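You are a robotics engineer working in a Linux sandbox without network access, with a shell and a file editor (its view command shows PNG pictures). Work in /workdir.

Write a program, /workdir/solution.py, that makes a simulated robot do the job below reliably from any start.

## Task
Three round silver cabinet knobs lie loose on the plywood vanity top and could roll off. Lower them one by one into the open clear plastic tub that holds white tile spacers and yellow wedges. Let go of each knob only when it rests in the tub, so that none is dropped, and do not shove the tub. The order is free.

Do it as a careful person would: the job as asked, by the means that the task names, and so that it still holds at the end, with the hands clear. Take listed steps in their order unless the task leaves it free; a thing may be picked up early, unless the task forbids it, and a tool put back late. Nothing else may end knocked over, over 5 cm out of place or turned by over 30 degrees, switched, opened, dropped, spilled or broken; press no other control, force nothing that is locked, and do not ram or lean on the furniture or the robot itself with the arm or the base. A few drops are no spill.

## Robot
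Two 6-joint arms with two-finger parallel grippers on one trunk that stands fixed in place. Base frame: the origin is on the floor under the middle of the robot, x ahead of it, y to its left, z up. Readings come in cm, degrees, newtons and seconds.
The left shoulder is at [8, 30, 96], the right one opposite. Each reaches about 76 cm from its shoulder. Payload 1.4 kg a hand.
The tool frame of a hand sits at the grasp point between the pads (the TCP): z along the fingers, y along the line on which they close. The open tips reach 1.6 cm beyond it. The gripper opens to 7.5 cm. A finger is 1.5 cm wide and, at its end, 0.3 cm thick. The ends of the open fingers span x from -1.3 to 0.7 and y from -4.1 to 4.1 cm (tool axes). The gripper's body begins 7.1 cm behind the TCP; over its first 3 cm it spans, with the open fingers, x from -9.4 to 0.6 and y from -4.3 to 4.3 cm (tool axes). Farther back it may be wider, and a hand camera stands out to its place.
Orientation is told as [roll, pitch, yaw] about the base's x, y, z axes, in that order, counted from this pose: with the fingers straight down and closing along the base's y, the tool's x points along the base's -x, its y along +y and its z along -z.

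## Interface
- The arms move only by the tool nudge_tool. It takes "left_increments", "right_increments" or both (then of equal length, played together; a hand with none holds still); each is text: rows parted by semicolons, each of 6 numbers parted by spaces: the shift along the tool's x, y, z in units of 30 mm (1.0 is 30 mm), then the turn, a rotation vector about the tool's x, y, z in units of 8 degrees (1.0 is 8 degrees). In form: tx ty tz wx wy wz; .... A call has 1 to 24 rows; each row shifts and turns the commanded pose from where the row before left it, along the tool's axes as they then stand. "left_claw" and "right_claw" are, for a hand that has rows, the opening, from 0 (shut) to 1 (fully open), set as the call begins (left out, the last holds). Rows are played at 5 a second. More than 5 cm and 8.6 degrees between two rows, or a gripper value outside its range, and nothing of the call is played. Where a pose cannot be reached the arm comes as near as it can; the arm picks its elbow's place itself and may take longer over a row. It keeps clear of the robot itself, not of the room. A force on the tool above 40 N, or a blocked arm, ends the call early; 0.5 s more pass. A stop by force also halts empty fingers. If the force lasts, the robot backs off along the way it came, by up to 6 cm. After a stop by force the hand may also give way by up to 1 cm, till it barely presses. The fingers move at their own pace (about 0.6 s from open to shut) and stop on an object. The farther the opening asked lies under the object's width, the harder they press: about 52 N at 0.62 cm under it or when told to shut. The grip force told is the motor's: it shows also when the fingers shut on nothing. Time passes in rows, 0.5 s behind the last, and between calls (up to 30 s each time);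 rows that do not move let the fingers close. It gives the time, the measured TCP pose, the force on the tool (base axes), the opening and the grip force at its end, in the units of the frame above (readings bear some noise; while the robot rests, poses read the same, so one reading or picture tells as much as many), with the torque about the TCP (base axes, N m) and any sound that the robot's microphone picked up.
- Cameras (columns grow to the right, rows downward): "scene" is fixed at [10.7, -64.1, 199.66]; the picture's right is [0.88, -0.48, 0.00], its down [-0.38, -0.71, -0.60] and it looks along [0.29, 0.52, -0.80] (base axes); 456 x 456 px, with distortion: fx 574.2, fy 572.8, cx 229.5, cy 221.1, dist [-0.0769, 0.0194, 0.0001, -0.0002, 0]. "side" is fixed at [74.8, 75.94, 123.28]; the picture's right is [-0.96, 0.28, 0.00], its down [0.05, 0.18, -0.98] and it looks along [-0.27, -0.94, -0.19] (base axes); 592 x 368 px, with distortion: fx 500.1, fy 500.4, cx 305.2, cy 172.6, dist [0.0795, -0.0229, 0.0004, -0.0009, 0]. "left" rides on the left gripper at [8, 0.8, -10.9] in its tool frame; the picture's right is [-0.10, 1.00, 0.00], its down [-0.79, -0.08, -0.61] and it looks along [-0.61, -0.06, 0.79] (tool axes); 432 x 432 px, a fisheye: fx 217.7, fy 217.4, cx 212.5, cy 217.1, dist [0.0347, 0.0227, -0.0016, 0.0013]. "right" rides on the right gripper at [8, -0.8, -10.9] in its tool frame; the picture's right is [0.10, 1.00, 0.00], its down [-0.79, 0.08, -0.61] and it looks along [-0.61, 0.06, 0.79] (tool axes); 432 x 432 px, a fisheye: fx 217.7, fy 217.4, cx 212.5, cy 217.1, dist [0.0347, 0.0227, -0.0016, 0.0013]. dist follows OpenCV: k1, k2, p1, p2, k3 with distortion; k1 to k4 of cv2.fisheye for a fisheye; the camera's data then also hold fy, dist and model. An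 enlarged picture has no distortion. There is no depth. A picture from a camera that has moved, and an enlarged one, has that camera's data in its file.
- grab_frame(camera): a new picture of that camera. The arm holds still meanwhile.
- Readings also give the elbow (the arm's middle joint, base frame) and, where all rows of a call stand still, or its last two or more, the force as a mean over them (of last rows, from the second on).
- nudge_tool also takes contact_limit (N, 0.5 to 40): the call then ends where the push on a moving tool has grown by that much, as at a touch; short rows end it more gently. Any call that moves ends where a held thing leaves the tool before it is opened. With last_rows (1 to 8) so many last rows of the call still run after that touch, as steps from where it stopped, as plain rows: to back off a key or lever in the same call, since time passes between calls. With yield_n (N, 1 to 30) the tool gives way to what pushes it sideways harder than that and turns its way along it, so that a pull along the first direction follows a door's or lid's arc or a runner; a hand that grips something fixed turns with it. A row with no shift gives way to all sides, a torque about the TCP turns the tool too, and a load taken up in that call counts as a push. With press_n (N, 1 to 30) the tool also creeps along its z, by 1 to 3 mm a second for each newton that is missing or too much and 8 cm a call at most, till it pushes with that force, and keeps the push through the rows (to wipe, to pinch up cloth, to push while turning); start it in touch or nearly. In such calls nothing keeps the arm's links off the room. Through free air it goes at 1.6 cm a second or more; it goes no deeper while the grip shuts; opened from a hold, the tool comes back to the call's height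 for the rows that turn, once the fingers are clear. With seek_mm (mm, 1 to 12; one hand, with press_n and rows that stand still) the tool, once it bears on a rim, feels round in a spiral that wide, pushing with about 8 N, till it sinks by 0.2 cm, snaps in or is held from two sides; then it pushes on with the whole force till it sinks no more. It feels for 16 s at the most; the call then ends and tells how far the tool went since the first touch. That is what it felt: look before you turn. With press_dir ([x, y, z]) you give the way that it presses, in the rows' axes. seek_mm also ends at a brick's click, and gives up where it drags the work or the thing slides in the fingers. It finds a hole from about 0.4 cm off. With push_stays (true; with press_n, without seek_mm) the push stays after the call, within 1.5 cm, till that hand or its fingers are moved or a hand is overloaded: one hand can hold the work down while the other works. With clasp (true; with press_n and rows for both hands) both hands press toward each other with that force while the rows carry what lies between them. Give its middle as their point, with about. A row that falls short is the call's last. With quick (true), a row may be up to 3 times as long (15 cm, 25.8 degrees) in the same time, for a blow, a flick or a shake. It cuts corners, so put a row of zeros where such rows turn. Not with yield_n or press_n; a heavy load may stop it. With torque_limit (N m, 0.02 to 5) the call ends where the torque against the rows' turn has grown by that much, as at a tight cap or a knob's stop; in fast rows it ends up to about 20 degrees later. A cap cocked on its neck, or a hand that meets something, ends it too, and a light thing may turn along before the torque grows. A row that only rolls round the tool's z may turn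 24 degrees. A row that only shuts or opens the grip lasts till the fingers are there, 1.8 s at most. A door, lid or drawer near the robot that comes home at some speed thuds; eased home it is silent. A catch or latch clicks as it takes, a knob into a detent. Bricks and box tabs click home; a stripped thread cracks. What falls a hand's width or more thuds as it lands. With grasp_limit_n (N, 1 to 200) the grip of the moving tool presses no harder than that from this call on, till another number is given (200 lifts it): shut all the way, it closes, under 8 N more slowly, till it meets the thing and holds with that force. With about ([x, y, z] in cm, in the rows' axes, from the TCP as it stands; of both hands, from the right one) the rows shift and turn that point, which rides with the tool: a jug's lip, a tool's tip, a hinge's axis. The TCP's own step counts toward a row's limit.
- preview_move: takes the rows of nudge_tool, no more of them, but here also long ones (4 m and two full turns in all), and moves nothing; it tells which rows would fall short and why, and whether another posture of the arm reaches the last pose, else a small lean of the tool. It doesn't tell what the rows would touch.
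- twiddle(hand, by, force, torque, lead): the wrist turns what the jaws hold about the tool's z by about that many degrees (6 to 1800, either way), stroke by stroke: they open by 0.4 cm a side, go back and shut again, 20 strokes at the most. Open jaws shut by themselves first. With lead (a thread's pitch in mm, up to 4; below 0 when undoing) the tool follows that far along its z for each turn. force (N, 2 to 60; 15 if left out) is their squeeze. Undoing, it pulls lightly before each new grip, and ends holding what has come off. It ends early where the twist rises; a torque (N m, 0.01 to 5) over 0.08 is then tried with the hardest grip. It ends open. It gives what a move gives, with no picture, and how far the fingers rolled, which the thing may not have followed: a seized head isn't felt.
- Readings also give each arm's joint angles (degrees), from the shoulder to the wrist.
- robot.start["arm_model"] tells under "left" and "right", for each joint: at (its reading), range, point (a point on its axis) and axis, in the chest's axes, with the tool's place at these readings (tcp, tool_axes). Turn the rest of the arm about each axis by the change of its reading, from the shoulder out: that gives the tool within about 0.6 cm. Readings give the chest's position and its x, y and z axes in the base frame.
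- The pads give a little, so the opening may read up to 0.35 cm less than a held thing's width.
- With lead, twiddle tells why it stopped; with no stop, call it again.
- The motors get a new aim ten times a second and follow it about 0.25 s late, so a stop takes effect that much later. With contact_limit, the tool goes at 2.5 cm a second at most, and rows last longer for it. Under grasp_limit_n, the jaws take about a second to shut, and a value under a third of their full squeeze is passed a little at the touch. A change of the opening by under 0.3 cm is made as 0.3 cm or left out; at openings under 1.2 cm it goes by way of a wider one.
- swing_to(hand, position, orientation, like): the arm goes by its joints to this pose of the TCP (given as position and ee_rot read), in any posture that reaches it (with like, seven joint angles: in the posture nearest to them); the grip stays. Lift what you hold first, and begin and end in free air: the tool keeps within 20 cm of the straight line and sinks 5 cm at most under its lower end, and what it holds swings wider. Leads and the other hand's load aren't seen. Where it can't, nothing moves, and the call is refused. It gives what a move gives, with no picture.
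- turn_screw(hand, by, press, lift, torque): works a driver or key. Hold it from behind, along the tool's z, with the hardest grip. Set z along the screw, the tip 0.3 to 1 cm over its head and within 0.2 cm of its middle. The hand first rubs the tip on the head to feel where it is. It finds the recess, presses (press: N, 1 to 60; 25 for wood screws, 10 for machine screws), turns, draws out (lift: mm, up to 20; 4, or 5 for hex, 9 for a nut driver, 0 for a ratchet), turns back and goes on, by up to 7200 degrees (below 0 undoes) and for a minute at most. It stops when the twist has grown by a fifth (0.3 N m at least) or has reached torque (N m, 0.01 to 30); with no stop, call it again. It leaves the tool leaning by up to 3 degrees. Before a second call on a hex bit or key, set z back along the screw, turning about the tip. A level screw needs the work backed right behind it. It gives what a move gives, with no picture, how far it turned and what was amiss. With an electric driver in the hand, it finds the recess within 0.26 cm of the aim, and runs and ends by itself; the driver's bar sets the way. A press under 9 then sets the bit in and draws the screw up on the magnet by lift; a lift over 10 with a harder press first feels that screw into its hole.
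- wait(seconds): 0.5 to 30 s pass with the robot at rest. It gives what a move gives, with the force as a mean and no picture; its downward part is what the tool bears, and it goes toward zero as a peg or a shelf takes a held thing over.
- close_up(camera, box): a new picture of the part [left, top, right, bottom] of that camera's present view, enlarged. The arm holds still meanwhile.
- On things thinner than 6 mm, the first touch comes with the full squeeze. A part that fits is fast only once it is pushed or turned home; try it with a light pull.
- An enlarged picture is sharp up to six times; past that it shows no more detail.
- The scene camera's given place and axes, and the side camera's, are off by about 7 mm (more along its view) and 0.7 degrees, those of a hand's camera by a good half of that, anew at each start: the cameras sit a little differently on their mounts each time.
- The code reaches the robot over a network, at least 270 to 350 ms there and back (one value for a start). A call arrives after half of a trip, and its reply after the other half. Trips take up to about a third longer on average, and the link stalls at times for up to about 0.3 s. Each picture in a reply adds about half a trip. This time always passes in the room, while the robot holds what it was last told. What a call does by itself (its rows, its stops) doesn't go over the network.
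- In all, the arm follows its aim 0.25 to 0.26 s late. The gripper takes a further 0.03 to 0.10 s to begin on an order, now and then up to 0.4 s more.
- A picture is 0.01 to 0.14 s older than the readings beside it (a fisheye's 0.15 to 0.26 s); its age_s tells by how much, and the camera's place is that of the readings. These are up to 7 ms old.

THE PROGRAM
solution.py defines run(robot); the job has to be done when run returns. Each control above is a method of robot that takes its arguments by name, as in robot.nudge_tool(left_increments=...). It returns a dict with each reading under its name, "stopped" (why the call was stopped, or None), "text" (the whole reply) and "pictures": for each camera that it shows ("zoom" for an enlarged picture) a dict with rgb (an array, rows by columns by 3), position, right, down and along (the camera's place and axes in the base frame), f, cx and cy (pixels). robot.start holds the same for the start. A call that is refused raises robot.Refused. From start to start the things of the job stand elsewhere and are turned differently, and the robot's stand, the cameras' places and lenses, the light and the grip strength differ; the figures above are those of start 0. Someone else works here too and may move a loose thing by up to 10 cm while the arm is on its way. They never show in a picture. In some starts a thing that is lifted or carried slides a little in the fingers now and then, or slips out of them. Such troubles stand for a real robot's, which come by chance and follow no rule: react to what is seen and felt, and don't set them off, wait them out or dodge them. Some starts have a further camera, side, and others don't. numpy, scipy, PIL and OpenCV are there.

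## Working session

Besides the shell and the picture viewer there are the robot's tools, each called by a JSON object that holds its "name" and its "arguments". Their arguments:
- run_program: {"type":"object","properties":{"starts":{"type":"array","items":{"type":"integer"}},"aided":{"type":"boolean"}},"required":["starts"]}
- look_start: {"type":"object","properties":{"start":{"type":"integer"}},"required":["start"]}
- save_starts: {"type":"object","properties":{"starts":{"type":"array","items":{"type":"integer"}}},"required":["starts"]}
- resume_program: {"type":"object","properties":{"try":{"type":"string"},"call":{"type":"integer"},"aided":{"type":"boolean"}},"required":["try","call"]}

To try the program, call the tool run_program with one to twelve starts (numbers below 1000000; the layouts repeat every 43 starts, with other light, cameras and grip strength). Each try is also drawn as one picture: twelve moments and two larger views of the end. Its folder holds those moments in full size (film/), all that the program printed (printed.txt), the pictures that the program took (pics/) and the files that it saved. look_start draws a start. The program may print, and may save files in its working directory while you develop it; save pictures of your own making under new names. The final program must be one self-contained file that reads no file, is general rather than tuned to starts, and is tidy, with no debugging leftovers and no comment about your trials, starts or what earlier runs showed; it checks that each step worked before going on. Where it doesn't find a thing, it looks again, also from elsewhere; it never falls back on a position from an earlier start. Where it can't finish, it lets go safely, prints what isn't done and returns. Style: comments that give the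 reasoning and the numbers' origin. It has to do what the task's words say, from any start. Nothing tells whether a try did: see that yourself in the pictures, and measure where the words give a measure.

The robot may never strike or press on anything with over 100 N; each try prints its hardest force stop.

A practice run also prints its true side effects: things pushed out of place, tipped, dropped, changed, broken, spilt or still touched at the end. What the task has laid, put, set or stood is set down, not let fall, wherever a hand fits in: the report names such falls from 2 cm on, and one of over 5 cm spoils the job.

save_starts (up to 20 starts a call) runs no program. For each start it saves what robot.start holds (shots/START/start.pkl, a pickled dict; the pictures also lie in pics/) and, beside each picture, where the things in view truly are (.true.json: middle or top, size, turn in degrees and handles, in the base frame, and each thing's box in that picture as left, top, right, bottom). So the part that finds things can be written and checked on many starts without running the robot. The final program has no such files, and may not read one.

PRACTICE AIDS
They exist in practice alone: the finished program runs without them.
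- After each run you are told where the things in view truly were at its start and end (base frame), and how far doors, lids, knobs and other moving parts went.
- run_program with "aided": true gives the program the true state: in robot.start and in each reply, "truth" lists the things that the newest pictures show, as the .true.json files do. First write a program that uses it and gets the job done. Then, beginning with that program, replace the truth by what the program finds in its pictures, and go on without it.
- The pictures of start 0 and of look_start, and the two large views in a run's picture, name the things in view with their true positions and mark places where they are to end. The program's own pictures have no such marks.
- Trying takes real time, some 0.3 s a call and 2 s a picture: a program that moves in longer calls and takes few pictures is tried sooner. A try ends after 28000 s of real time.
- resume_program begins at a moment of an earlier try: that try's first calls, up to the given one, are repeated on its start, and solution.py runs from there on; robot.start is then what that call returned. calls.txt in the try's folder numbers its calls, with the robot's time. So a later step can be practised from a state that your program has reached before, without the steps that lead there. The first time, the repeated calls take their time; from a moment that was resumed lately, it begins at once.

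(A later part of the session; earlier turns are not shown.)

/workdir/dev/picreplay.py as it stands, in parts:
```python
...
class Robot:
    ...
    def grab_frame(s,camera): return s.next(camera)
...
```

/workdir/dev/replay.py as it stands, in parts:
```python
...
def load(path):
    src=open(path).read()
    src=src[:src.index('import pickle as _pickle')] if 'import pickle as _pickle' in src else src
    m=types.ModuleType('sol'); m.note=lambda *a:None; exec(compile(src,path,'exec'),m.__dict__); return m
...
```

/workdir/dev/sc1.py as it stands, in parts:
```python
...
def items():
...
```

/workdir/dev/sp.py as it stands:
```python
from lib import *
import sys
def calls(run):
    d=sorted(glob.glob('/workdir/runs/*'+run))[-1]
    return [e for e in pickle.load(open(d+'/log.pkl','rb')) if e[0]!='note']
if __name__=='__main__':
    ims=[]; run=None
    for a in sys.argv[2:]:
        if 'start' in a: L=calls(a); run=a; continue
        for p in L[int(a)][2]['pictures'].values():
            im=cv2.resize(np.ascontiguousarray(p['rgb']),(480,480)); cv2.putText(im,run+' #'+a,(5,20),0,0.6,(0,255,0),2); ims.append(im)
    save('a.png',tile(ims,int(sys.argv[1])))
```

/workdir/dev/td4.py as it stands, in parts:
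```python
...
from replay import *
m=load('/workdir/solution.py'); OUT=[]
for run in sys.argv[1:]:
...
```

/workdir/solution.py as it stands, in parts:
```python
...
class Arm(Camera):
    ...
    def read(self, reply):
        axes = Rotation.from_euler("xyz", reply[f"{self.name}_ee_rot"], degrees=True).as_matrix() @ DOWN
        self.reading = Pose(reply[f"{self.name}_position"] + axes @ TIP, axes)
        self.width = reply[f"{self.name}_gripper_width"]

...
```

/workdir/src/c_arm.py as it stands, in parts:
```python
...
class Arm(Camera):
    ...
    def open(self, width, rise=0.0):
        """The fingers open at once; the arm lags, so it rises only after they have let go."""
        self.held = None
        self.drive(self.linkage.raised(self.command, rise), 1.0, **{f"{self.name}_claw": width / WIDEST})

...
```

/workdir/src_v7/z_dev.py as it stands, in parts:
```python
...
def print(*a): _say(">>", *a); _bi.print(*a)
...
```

```bash
cd /workdir; cat > dev/calls.py <<'E'
import sys,pickle,glob,numpy as np
d=sorted(glob.glob('/workdir/runs/*'+sys.argv[1]))[-1]; a,b=int(sys.argv[2]),int(sys.argv[3]); L=pickle.load(open(d+'/log.pkl','rb')); n=0
for e in L[1:]:
    if e[0]=='note': continue
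    n+=1
    if a<=n<=b:
        r=e[2]; h='left' if any('left' in k for k in e[1]) or e[1].get('camera')=='left' else 'right'
        if e[0]=='nudge_tool':
            rows=np.array([[float(x) for x in q.split()] for q in e[1][h+'_increments'].split(';')])
            print(n,r['clock'],h,len(rows),(rows.sum(0)*[3,3,3,8,8,8]).round(2),e[1].get(h+'_claw',''),'->',r[h+'_position'],r[h+'_ee_rot'],'F',r[h+'_force'],'w',r[h+'_gripper_width'],r[h+'_joint angles'],(r['stopped'] or '')[:20])
        else:
            T=r.get('truth') or []
            print(n,e[0],e[1].get('camera'),[(t['name'][-5:],t['centre'],t['tilt']) for t in T if 'knob' in t['name'] or 'wedge' in t['name'] or 'tub' in t['name']])
E
python dev/calls.py 062_start163 184 203 | cut -c1-330; python dev/sp.py 3 062_start163 184 187 190 192 194 209
```

```text
184 grab_frame left [(' knob', [57.3, 2.5, 101.6], 18), ('c tub', [61.5, 1.0, 93.5], 0), (' knob', [61.4, -1.8, 93.9], 7), (' knob', [48.2, 10.1, 90.8], 0), ('wedge', [56.7, 1.6, 92.2], 0), ('wedge', [59.1, 0.7, 92.2], 0), ('wedge', [61.4, 0.7, 92.2], 0)]
185 269.3 left 11 [-3.77 -0.29  6.1   1.39  2.15 -2.43]  -> [63.37, 0.47, 103.92] [-4.7, -59.0, -4.5] F [-11.1, 5.5, -5.4] w 2.82 [30.9, 52.6, 0.0, 32.3, 37.7, 107.8, 13.9] 
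186 grab_frame left [(' knob', [63.9, 0.8, 101.6], 16), ('c tub', [61.5, 1.0, 93.5], 0), (' knob', [61.4, -1.8, 93.9], 7), (' knob', [48.2, 10.1, 90.8], 0), ('wedge', [63.9, 1.3, 92.2], 0), ('wedge', [61.4, 0.7, 92.2], 0), ('wedge', [66.3, 1.1, 92.2], 0), ('wedge', [59.1, 0.7, 92.2], 0), ('wedge', [56.7, 1.6, 92.2], 0)]
187 grab_frame left [(' knob', [64.0, 0.8, 101.7], 16), ('c tub', [61.5, 1.0, 93.5], 0), (' knob', [61.4, -1.8, 93.9], 7), (' knob', [48.2, 10.1, 90.8], 0), ('wedge', [63.9, 1.3, 92.2], 0), ('wedge', [61.4, 0.7, 92.2], 0), ('wedge', [66.3, 1.1, 92.2], 0), ('wedge', [59.1, 0.7, 92.2], 0), ('wedge', [56.7, 1.6, 92.2], 0)]
188 271.7 left 2 [ 0.03  0.8   0.73 -0.15  0.06  0.23]  -> [64.04, 1.06, 103.85] [-5.5, -59.2, -3.5] F [-8.9, 4.9, -3.7] w 2.82 [29.9, 53.7, 0.0, 30.5, 38.0, 107.1, 13.8] 
189 273.3 left 4 [ 1.94  0.2   1.26 -0.48  1.96  0.63]  -> [64.12, 1.25, 100.47] [-2.9, -56.1, -5.6] F [5.0, -3.5, 2.4] w 2.82 [29.7, 55.1, 0.0, 33.6, 37.0, 107.0, 13.8] 
190 grab_frame left [(' knob', [64.6, 1.5, 98.3], 13), ('c tub', [61.5, 1.0, 93.5], 0), (' knob', [61.4, -1.8, 93.9], 7), (' knob', [48.2, 10.1, 90.8], 0), ('wedge', [63.9, 1.3, 92.2], 0), ('wedge', [66.3, 1.1, 92.2], 0), ('wedge', [61.4, 0.7, 92.2], 0), ('wedge', [59.1, 0.7, 92.2], 0)]
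191 276.2 left 7 [ 0.95  0.1   1.38 -0.01  1.66 -0.08]  -> [64.76, 1.17, 99.88] [-3.3, -55.6, -5.5] F [-11.1, 5.7, -3.2] w 2.82 [29.3, 59.6, 0.0, 26.0, 40.4, 106.3, 13.7] 
192 grab_frame left [(' knob', [64.6, 1.8, 97.6], 12), ('c tub', [61.5, 1.0, 93.5], 0), (' knob', [61.4, -1.8, 93.9], 7), (' knob', [48.2, 10.1, 90.8], 0), ('wedge', [63.9, 1.3, 92.2], 0), ('wedge', [66.3, 1.1, 92.2], 0), ('wedge', [61.4, 0.7, 92.2], 0), ('wedge', [59.1, 0.7, 92.2], 0)]
193 close_up left [(' knob', [64.7, 1.8, 97.8], 13), ('c tub', [61.5, 1.0, 93.5], 0), (' knob', [61.4, -1.8, 93.9], 7), (' knob', [48.2, 10.1, 90.8], 0), ('wedge', [63.9, 1.3, 92.2], 0), ('wedge', [66.3, 1.1, 92.2], 0), ('wedge', [61.4, 0.7, 92.2], 0), ('wedge', [59.1, 0.7, 92.2], 0)]
194 close_up left [(' knob', [64.7, 1.8, 97.8], 13), ('c tub', [61.5, 1.0, 93.5], 0), (' knob', [61.4, -1.8, 93.9], 7), (' knob', [48.2, 10.1, 90.8], 0), ('wedge', [63.9, 1.3, 92.2], 0), ('wedge', [66.3, 1.1, 92.2], 0), ('wedge', [61.4, 0.7, 92.2], 0), ('wedge', [59.1, 0.7, 92.2], 0)]
195 279.4 left 3 [ 0.78  0.01  0.6  -0.2   0.83  0.25]  -> [64.87, 1.12, 99.55] [-3.3, -55.4, -5.6] F [-10.2, 5.8, -3.5] w 2.82 [29.3, 60.4, 0.0, 25.1, 40.7, 106.2, 13.8] 
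196 280.6 left 2 [ 0.64  0.01  0.49 -0.16  0.67  0.2 ]  -> [64.86, 1.16, 98.09] [-2.2, -54.1, -6.4] F [-18.5, 9.6, -5.1] w 2.82 [29.3, 61.2, 0.0, 25.9, 40.5, 106.2, 13.7] 
197 281.6 left 1 [ 0.26  0.    0.2  -0.07  0.27  0.08]  -> [64.68, 1.34, 96.78] [-1.2, -52.3, -7.3] F [-5.3, 2.6, -2.6] w 2.82 [29.2, 62.3, 0.0, 25.8, 41.5, 106.1, 13.7] 
198 282.6 left 1 [ 0.16  0.    0.12 -0.04  0.17  0.05]  -> [64.74, 1.28, 96.8] [-1.3, -52.6, -7.2] F [-5.5, 2.0, -1.6] w 2.82 [29.2, 62.4, 0.0, 25.5, 41.3, 106.1, 13.7] 
199 283.6 left 1 [ 0.16  0.    0.12 -0.04  0.17  0.05]  -> [64.97, 1.14, 96.28] [-1.3, -52.6, -7.1] F [7.7, -4.6, 2.3] w 2.82 [29.2, 63.2, 0.0, 25.2, 40.7, 106.1, 13.7] 
200 284.9 left 1 [-0.62 -0.01 -0.48  0.16 -0.66 -0.2 ] 0.5066666666666666 -> [64.43, 1.42, 94.61] [0.4, -50.1, -8.4] F [-8.0, 3.5, -4.4] w 3.81 [29.3, 63.7, 0.0, 26.5, 41.7, 106.2, 13.8] stopped in row 1 (le
201 286.9 left 6 [-4.11 -0.09 -3.09  1.14 -4.92 -1.4 ]  -> [64.65, 1.15, 100.77] [-3.8, -56.3, -5.2] F [9.5, -5.5, 2.9] w 3.81 [29.4, 58.7, 0.0, 26.2, 40.4, 106.3, 13.7] 
202 288.5 left 4 [ 0.73  0.17  0.38 -0.17  0.7   0.21]  -> [64.56, 1.4, 100.16] [-3.5, -55.8, -5.3] F [7.9, -4.4, 2.3] w 3.81 [29.2, 56.9, 0.0, 30.7, 38.1, 106.2, 13.7] 
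203 290.6 left 4 [-8.09 -0.14 -6.08  2.41 -9.17 -2.95]  -> [63.42, 2.2, 110.42] [-12.9, -64.6, 3.0] F [-10.7, 6.1, -5.4] w 3.81 [29.1, 47.2, 0.0, 31.7, 36.9, 106.2, 13.7] 
```

View /workdir/v/a.png

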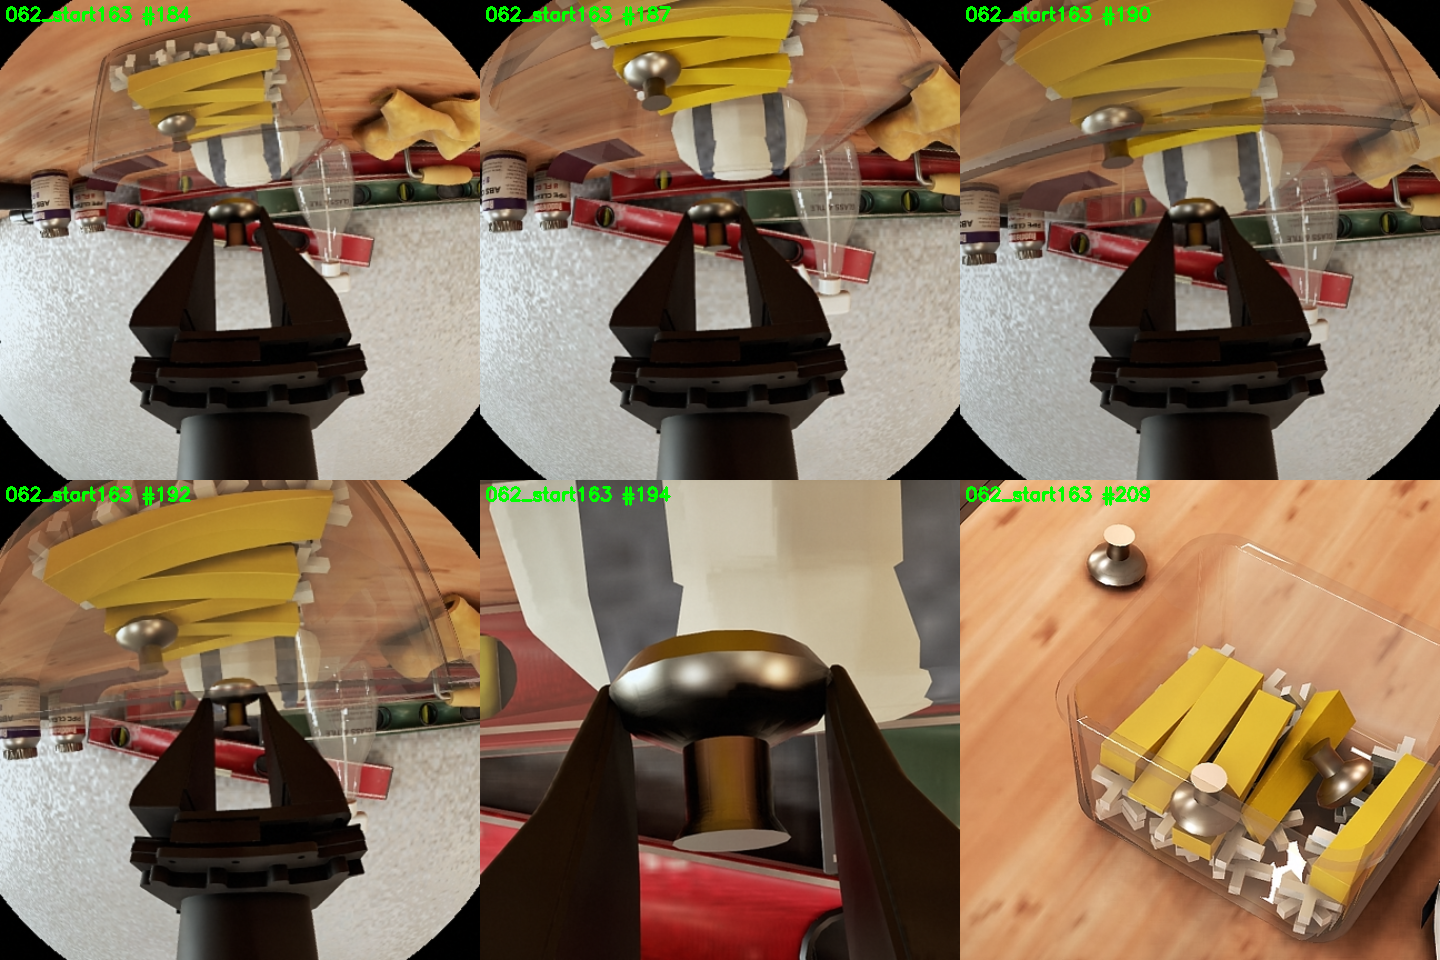

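```bash
cd /workdir; python - <<'E'
import pickle
L=[e for e in pickle.load(open('runs/062_start163/log.pkl','rb'))[1:] if e[0]!='note']
for n in (199,200): print(L[n-1][1]); print(L[n-1][2]['text'])
E
python - <<'E'
import pickle,glob,numpy as np
# largest force readings per run
for d in sorted(glob.glob('/workdir/runs/06[02]*'))+sorted(glob.glob('/workdir/runs/05[34]*')):
    L=[e for e in pickle.load(open(d+'/log.pkl','rb'))[1:] if e[0]=='nudge_tool']
    F=[]
    for e in L:
        h='left' if 'left_increments' in e[1] else 'right'
        F.append((np.linalg.norm(e[2][h+'_force']),e[2][h+'_joint angles'][3]))
    F=np.array(F); print(d[-12:],'max F %.1f at elbow %.0f'%tuple(F[F[:,0].argmax()]),'min elbow %.1f'%F[:,1].min())
E
```

```text
{'left_increments': '0.05227 0.00085 0.04001 -0.00506 0.02072 0.00617'}
clock: 283.6
left_position: [64.97, 1.14, 96.28]
left_ee_rot: [-1.3, -52.6, -7.1]
left_force: [7.7, -4.6, 2.3]
left_moment: [0.07, 0.12, -0.02]
left_gripper_width: 2.82
left_gripper_force: 36.7
left_joint angles: [29.2, 63.2, 0.0, 25.2, 40.7, 106.1, 13.7]
left_elbow: [28.29, 17.52, 107.91]
right_position: [19.64, -50.82, 98.11]
right_ee_rot: [0.7, -5.7, -60.6]
right_force: [0.7, 0.6, 0.4]
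right_moment: [0.01, 0.0, -0.01]
right_gripper_width: 3.03
right_gripper_force: 0.0
right_joint angles: [-57.6, -0.8, 0.0, 104.4, 70.7, 89.6, 3.0]
right_elbow: [6.88, -31.4, 122.4]
left joints allow a turn about the tool's z of: [20.0, -100.0]
chest position: [-0.01, 0.0, 96.02]
chest axes: [[1.0, 0.0, 0.0], [0.0, 1.0, 0.0], [0.0, 0.0, 1.0]]
{'left_increments': '-0.20792 -0.00268 -0.16154 0.02025 -0.08289 -0.02470', 'left_claw': 0.5066666666666666}
clock: 284.9
left_position: [64.43, 1.42, 94.61]
left_ee_rot: [0.4, -50.1, -8.4]
left_force: [-8.0, 3.5, -4.4]
left_moment: [0.04, 0.05, -0.02]
left_gripper_width: 3.81
left_gripper_force: 0.0
left_joint angles: [29.3, 63.7, 0.0, 26.5, 41.7, 106.2, 13.8]
left_elbow: [28.4, 17.4, 107.71]
right_position: [19.65, -50.82, 98.12]
right_ee_rot: [0.7, -5.7, -60.6]
right_force: [-0.1, 0.0, 0.3]
right_moment: [0.01, 0.0, 0.02]
right_gripper_width: 3.03
right_gripper_force: 0.1
right_joint angles: [-57.6, -0.8, 0.0, 104.4, 70.7, 89.6, 3.0]
right_elbow: [6.88, -31.4, 122.4]
left joints allow a turn about the tool's z of: [130.0, -100.0]
chest position: [-0.01, 0.0, 96.02]
chest axes: [[1.0, 0.0, 0.0], [0.0, 1.0, 0.0], [0.0, 0.0, 1.0]]
stops so far: 1, the hardest at 40 N
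stopped in row 1 (left hand): the force on the tool passed its limit at 40 N (the readings are from after the stop); the commanded pose is now the measured one
/060_start65 max F 16.1 at elbow 40 min elbow 31.5
/060_start75 max F 16.1 at elbow 45 min elbow 33.8
/060_start77 max F 15.7 at elbow 35 min elbow 31.8
062_start108 max F 15.9 at elbow 35 min elbow 23.3
062_start118 max F 18.3 at elbow 43 min elbow 38.1
062_start120 max F 16.6 at elbow 37 min elbow 25.9
062_start161 max F 16.9 at elbow 44 min elbow 33.8
062_start163 max F 21.5 at elbow 26 min elbow 25.1
062_start236 max F 16.1 at elbow 44 min elbow 39.6
053_start215 max F 17.2 at elbow 42 min elbow 29.3
053_start216 max F 17.1 at elbow 32 min elbow 31.5
053_start217 max F 16.2 at elbow 35 min elbow 27.4
053_start219 max F 16.1 at elbow 46 min elbow 32.2
053_start221 max F 17.8 at elbow 36 min elbow 25.9
053_start223 max F 17.5 at elbow 39 min elbow 38.4
053_start224 max F 15.9 at elbow 34 min elbow 25.4
053_start225 max F 15.5 at elbow 46 min elbow 30.5
053_start226 max F 16.6 at elbow 45 min elbow 40.6
053_start228 max F 16.2 at elbow 41 min elbow 27.7
053_start229 max F 17.3 at elbow 42 min elbow 29.8
053_start230 max F 16.0 at elbow 42 min elbow 32.1
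054_start231 max F 16.7 at elbow 43 min elbow 26.2
054_start234 max F 17.2 at elbow 42 min elbow 29.9
054_start235 max F 15.6 at elbow 42 min elbow 35.0
054_start236 max F 16.6 at elbow 44 min elbow 38.5
054_start237 max F 14.9 at elbow 28 min elbow 26.6
054_start238 max F 16.5 at elbow 42 min elbow 40.4
054_start239 max F 16.7 at elbow 42 min elbow 40.7
054_start241 max F 17.0 at elbow 45 min elbow 28.2
054_start242 max F 15.8 at elbow 36 min elbow 33.7
054_start243 max F 18.0 at elbow 39 min elbow 32.2
054_start244 max F 16.9 at elbow 46 min elbow 29.9
054_start245 max F 17.3 at elbow 42 min elbow 38.6
```

```bash
cd /workdir && cat > dev/rel2.py <<'E'
import numpy as np
HAND='left'
def show(robot,tag,s):
    T={}
    for cam in (HAND,'scene'):
        r=robot.grab_frame(camera=cam)
        for t in r['truth']:
            if 'wedge' in t['name'] or ('knob' in t['name'] and t['centre'][2]>91.2): T[(t['name'][-5:],*np.round(t['centre'],0))]=(t['centre'],t['tilt'])
    print(tag,s[HAND+'_position'],s[HAND+'_force'],s[HAND+'_joint angles'][1:5],(s['stopped'] or '')[:30],'|',' '.join('%s%s%s'%(k[0][0],*v) for k,v in sorted(T.items())))
UPROW=np.array([-0.20792,-0.00268,-0.16154,0.02025,-0.08289,-0.02470])/0.8
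def go(robot,ups,claw=None):
    rows=';'.join(' '.join('%.5f'%x for x in UPROW*u) for u in ups)
    kw={} if claw is None else {HAND+'_claw':claw/7.5}
    return robot.nudge_tool(**{HAND+'_increments':rows},**kw)
def run(robot):
    s=robot.start
    STEPS
E
python - <<'E'
s=open('/workdir/dev/rel2.py').read().replace("STEPS","""s=go(robot,[0,0],3.8); show(robot,'open',s)
    for k in range(3):
        s=robot.wait(seconds=0.5); print(s['left_position'],s['left_force'])
    s=go(robot,[1.0]*4); show(robot,'up',s)""")
open('/workdir/solution.py','w').write(s)
E
```

```text
(no output)
```

{"name": "resume_program", "arguments": {"try": "062_start163", "call": 199, "aided": true}}

```text
start 163: the program ran to its end; ended at 292 s after 9 calls; force stops 0; side effects: none; picture: runs/063_start163/film.png
truly, at the start (base frame, cm): cabinet knob middle [56.6, 14.5, 90.8], turned -163.0 degrees; clear plastic tub middle [61.5, 0.7, 93.5], turned -90.0 degrees; cabinet knob middle [57.0, -9.8, 90.8], turned 105.0 degrees; cabinet knob middle [48.2, 10.1, 90.8], turned 10.0 degrees; construction screw middle [45.9, -19.5, 91.2], turned 92.0 degrees; construction screw middle [45.9, -19.5, 92.0], turned -88.0 degrees; construction screw middle [45.9, -19.5, 92.8], turned 91.0 degrees; construction screw middle [45.9, -19.5, 93.6], turned -88.0 degrees; construction screw middle [47.0, -20.1, 92.8], turned -88.0 degrees; construction screw middle [47.0, -20.1, 93.6], turned 91.0 degrees; construction screw middle [48.0, -19.4, 92.0], turned -88.0 degrees; construction screw middle [48.0, -19.4, 92.8], turned 92.0 degrees; bit holder middle [48.6, -21.5, 94.7], turned -88.0 degrees; construction screw middle [48.0, -19.4, 93.6], turned -89.0 degrees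; construction screw middle [49.0, -20.0, 92.8], turned -88.0 degrees; construction screw middle [49.0, -20.0, 93.6], turned 92.0 degrees
truly, at the end (base frame, cm): cabinet knob middle [64.6, 1.9, 93.7], turned -120.0 degrees; clear plastic tub middle [61.5, 1.0, 93.5], turned -92.0 degrees; cabinet knob middle [61.4, -1.7, 93.9], turned 91.0 degrees; cabinet knob middle [48.2, 10.1, 90.8], turned 10.0 degrees; levelling wedge middle [63.8, 1.4, 92.2], turned 89.0 degrees; levelling wedge middle [66.1, 1.1, 92.2], turned -92.0 degrees; levelling wedge middle [61.4, 0.7, 92.2], turned -93.0 degrees; tile spacer middle [63.2, 5.4, 91.2], turned -80.0 degrees; levelling wedge middle [59.1, 0.7, 92.2], turned 87.0 degrees; tile spacer middle [66.3, 5.3, 91.2], turned -92.0 degrees; tile spacer middle [63.2, 5.4, 90.7], turned -69.0 degrees; tile spacer middle [66.3, 5.3, 90.7], turned -70.0 degrees; tile spacer middle [63.2, 5.4, 90.2], turned -113.0 degrees; tile spacer middle [60.0, 5.5, 91.2], turned -96.0 degrees; tile spacer middle [62.8, -3.5, 91.2], turned -84.0 degrees; tile spacer middle [66.4, 5.3, 90.2], turned -53.0 degrees
truly, parts that move: screw box lid turns from 0 (shut) to 168 (open) degrees: -0 at the start, -0 to -0 on the way, -0 at the end; left chest top drawer slides from 0 (shut) to 412 (open) mm: 0 at the start, 0 to 0 on the way, 0 at the end
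open [64.64, 1.29, 96.09] [-14.4, 9.1, -4.9] [62.6, 0.0, 26.4, 41.1]  |  [61.4, -1.8, 93.9]7  [64.7, 1.9, 93.7]5 w[59.1, 0.7, 92.2]0 w[61.4, 0.7, 92.2]0 w[63.8, 1.4, 92.2]2 w[66.2, 1.1, 92.2]4
[64.65, 1.29, 96.08] [-14.6, 8.0, -5.5]
[64.65, 1.29, 96.08] [-14.1, 8.1, -4.8]
[64.65, 1.29, 96.08] [-14.3, 7.8, -4.8]
up [64.71, 1.3, 100.57] [8.8, -4.5, 2.3] [59.0, 0.0, 25.7, 40.7]  |  [61.4, -1.7, 93.9]7  [64.6, 1.9, 93.7]6 w[59.1, 0.7, 92.2]0 w[61.4, 0.7, 92.2]0 w[63.8, 1.4, 92.2]0 w[66.1, 1.1, 92.2]7
```

```bash
cd /workdir && python - <<'E'
s=open('/workdir/dev/rel2.py').read().replace("STEPS","""s=go(robot,[0.8]); show(robot,'rise only',s)
    for u in ([-0.2],[-0.2],[-0.2],[0.8],[-0.4],[-0.2],[1.0,1.0,1.0],[-1.0],[1.0],[-1.0],[-0.3],[1.0,1,1]):
        s=go(robot,u); print(u,s['left_position'],s['left_force'],s['left_joint angles'][1:5],s['stopped'])""")
open('/workdir/solution.py','w').write(s)
E
```

```text
(no output)
```

{"name": "resume_program", "arguments": {"try": "062_start163", "call": 199, "aided": true}}

```text
start 163: the program ran to its end; ended at 300 s after 15 calls; force stops 1, the hardest at 40 N; side effects: knob is still touched; picture: runs/064_start163/film.png
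truly, at the start (base frame, cm): cabinet knob middle [56.6, 14.5, 90.8], turned -163.0 degrees; clear plastic tub middle [61.5, 0.7, 93.5], turned -90.0 degrees; cabinet knob middle [57.0, -9.8, 90.8], turned 105.0 degrees; cabinet knob middle [48.2, 10.1, 90.8], turned 10.0 degrees; construction screw middle [45.9, -19.5, 91.2], turned 92.0 degrees; construction screw middle [45.9, -19.5, 92.0], turned -88.0 degrees; construction screw middle [45.9, -19.5, 92.8], turned 91.0 degrees; construction screw middle [45.9, -19.5, 93.6], turned -88.0 degrees; construction screw middle [47.0, -20.1, 92.8], turned -88.0 degrees; construction screw middle [47.0, -20.1, 93.6], turned 91.0 degrees; construction screw middle [48.0, -19.4, 92.0], turned -88.0 degrees; construction screw middle [48.0, -19.4, 92.8], turned 92.0 degrees; bit holder middle [48.6, -21.5, 94.7], turned -88.0 degrees; construction screw middle [48.0, -19.4, 93.6], turned -89.0 degrees; construction screw middle [49.0, -20.0, 92.8], turned -88.0 degrees; construction screw middle [49.0, -20.0, 93.6], turned 92.0 degrees
truly, at the end (base frame, cm): cabinet knob middle [63.9, 2.4, 94.4], turned -116.0 degrees; clear plastic tub middle [61.5, 1.0, 93.5], turned -92.0 degrees; cabinet knob middle [61.4, -1.7, 93.9], turned 91.0 degrees; cabinet knob middle [48.2, 10.1, 90.8], turned 10.0 degrees; levelling wedge middle [64.3, 1.2, 92.2], turned 89.0 degrees; tile spacer middle [63.2, 2.4, 91.2], turned -90.0 degrees; levelling wedge middle [61.5, 0.7, 92.2], turned -93.0 degrees; tile spacer middle [63.3, 5.4, 91.2], turned -80.0 degrees; tile spacer middle [63.0, -0.6, 91.2], turned -91.0 degrees; levelling wedge middle [66.4, 1.1, 92.2], turned -93.0 degrees; tile spacer middle [63.3, 5.4, 90.7], turned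 -69.0 degrees; levelling wedge middle [59.1, 0.7, 92.2], turned 87.0 degrees; tile spacer middle [63.2, 5.4, 90.2], turned -113.0 degrees; tile spacer middle [66.3, 5.3, 91.2], turned -92.0 degrees; tile spacer middle [60.0, 5.5, 91.2], turned -96.0 degrees; tile spacer middle [66.3, 5.2, 90.7], turned -70.0 degrees
rise only [64.84, 1.19, 97.22] [-19.8, 12.1, -6.3] [61.7, 0.0, 26.4, 40.3]  |  [61.4, -1.7, 93.9]7  [64.4, 2.1, 93.9]9 w[59.1, 0.7, 92.2]0 w[61.4, 0.7, 92.2]0 w[63.9, 1.3, 92.2]0 w[66.3, 1.1, 92.2]0
[-0.2] [64.75, 1.33, 95.82] [5.9, -4.1, -1.5] [63.2, 0.0, 25.7, 41.3] None
[-0.2] [64.89, 1.17, 96.37] [2.3, -1.2, -0.2] [63.1, 0.0, 25.1, 41.0] None
[-0.2] [64.97, 1.11, 97.22] [-9.1, 4.9, -2.0] [62.2, 0.0, 25.7, 40.4] None
[0.8] [64.56, 1.32, 95.47] [12.5, -6.4, 2.3] [62.7, 0.0, 27.2, 40.7] stopped in row 1 (left hand): the force on the tool passed its limit at 40 N (the readings are from after the stop); the commanded pose is now the measured one
[-0.4] [64.67, 1.24, 96.24] [2.2, -2.7, 1.1] [62.1, 0.0, 27.1, 40.4] None
[-0.2] [64.61, 1.2, 95.97] [-5.2, 3.2, -0.5] [61.7, 0.0, 28.6, 39.6] None
[1.0, 1.0, 1.0] [64.34, 1.32, 98.33] [8.1, -4.2, 0.6] [60.6, 0.0, 26.0, 42.0] None
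[-1.0] [64.33, 1.26, 98.1] [-1.2, 1.7, -0.8] [60.9, 0.0, 25.7, 42.2] None
[1.0] [64.2, 1.48, 98.05] [-31.7, 17.2, -12.2] [60.4, 0.0, 26.5, 42.4] None
[-1.0] [63.9, 1.6, 96.33] [-5.4, 3.1, -0.4] [61.6, 0.0, 26.8, 43.2] None
[-0.3] [64.23, 1.55, 96.07] [8.4, -5.7, 3.1] [62.0, 0.0, 27.0, 42.2] None
[1.0, 1, 1] [63.85, 1.62, 96.8] [12.2, -6.6, 1.4] [61.2, 0.0, 26.6, 43.5] None
```

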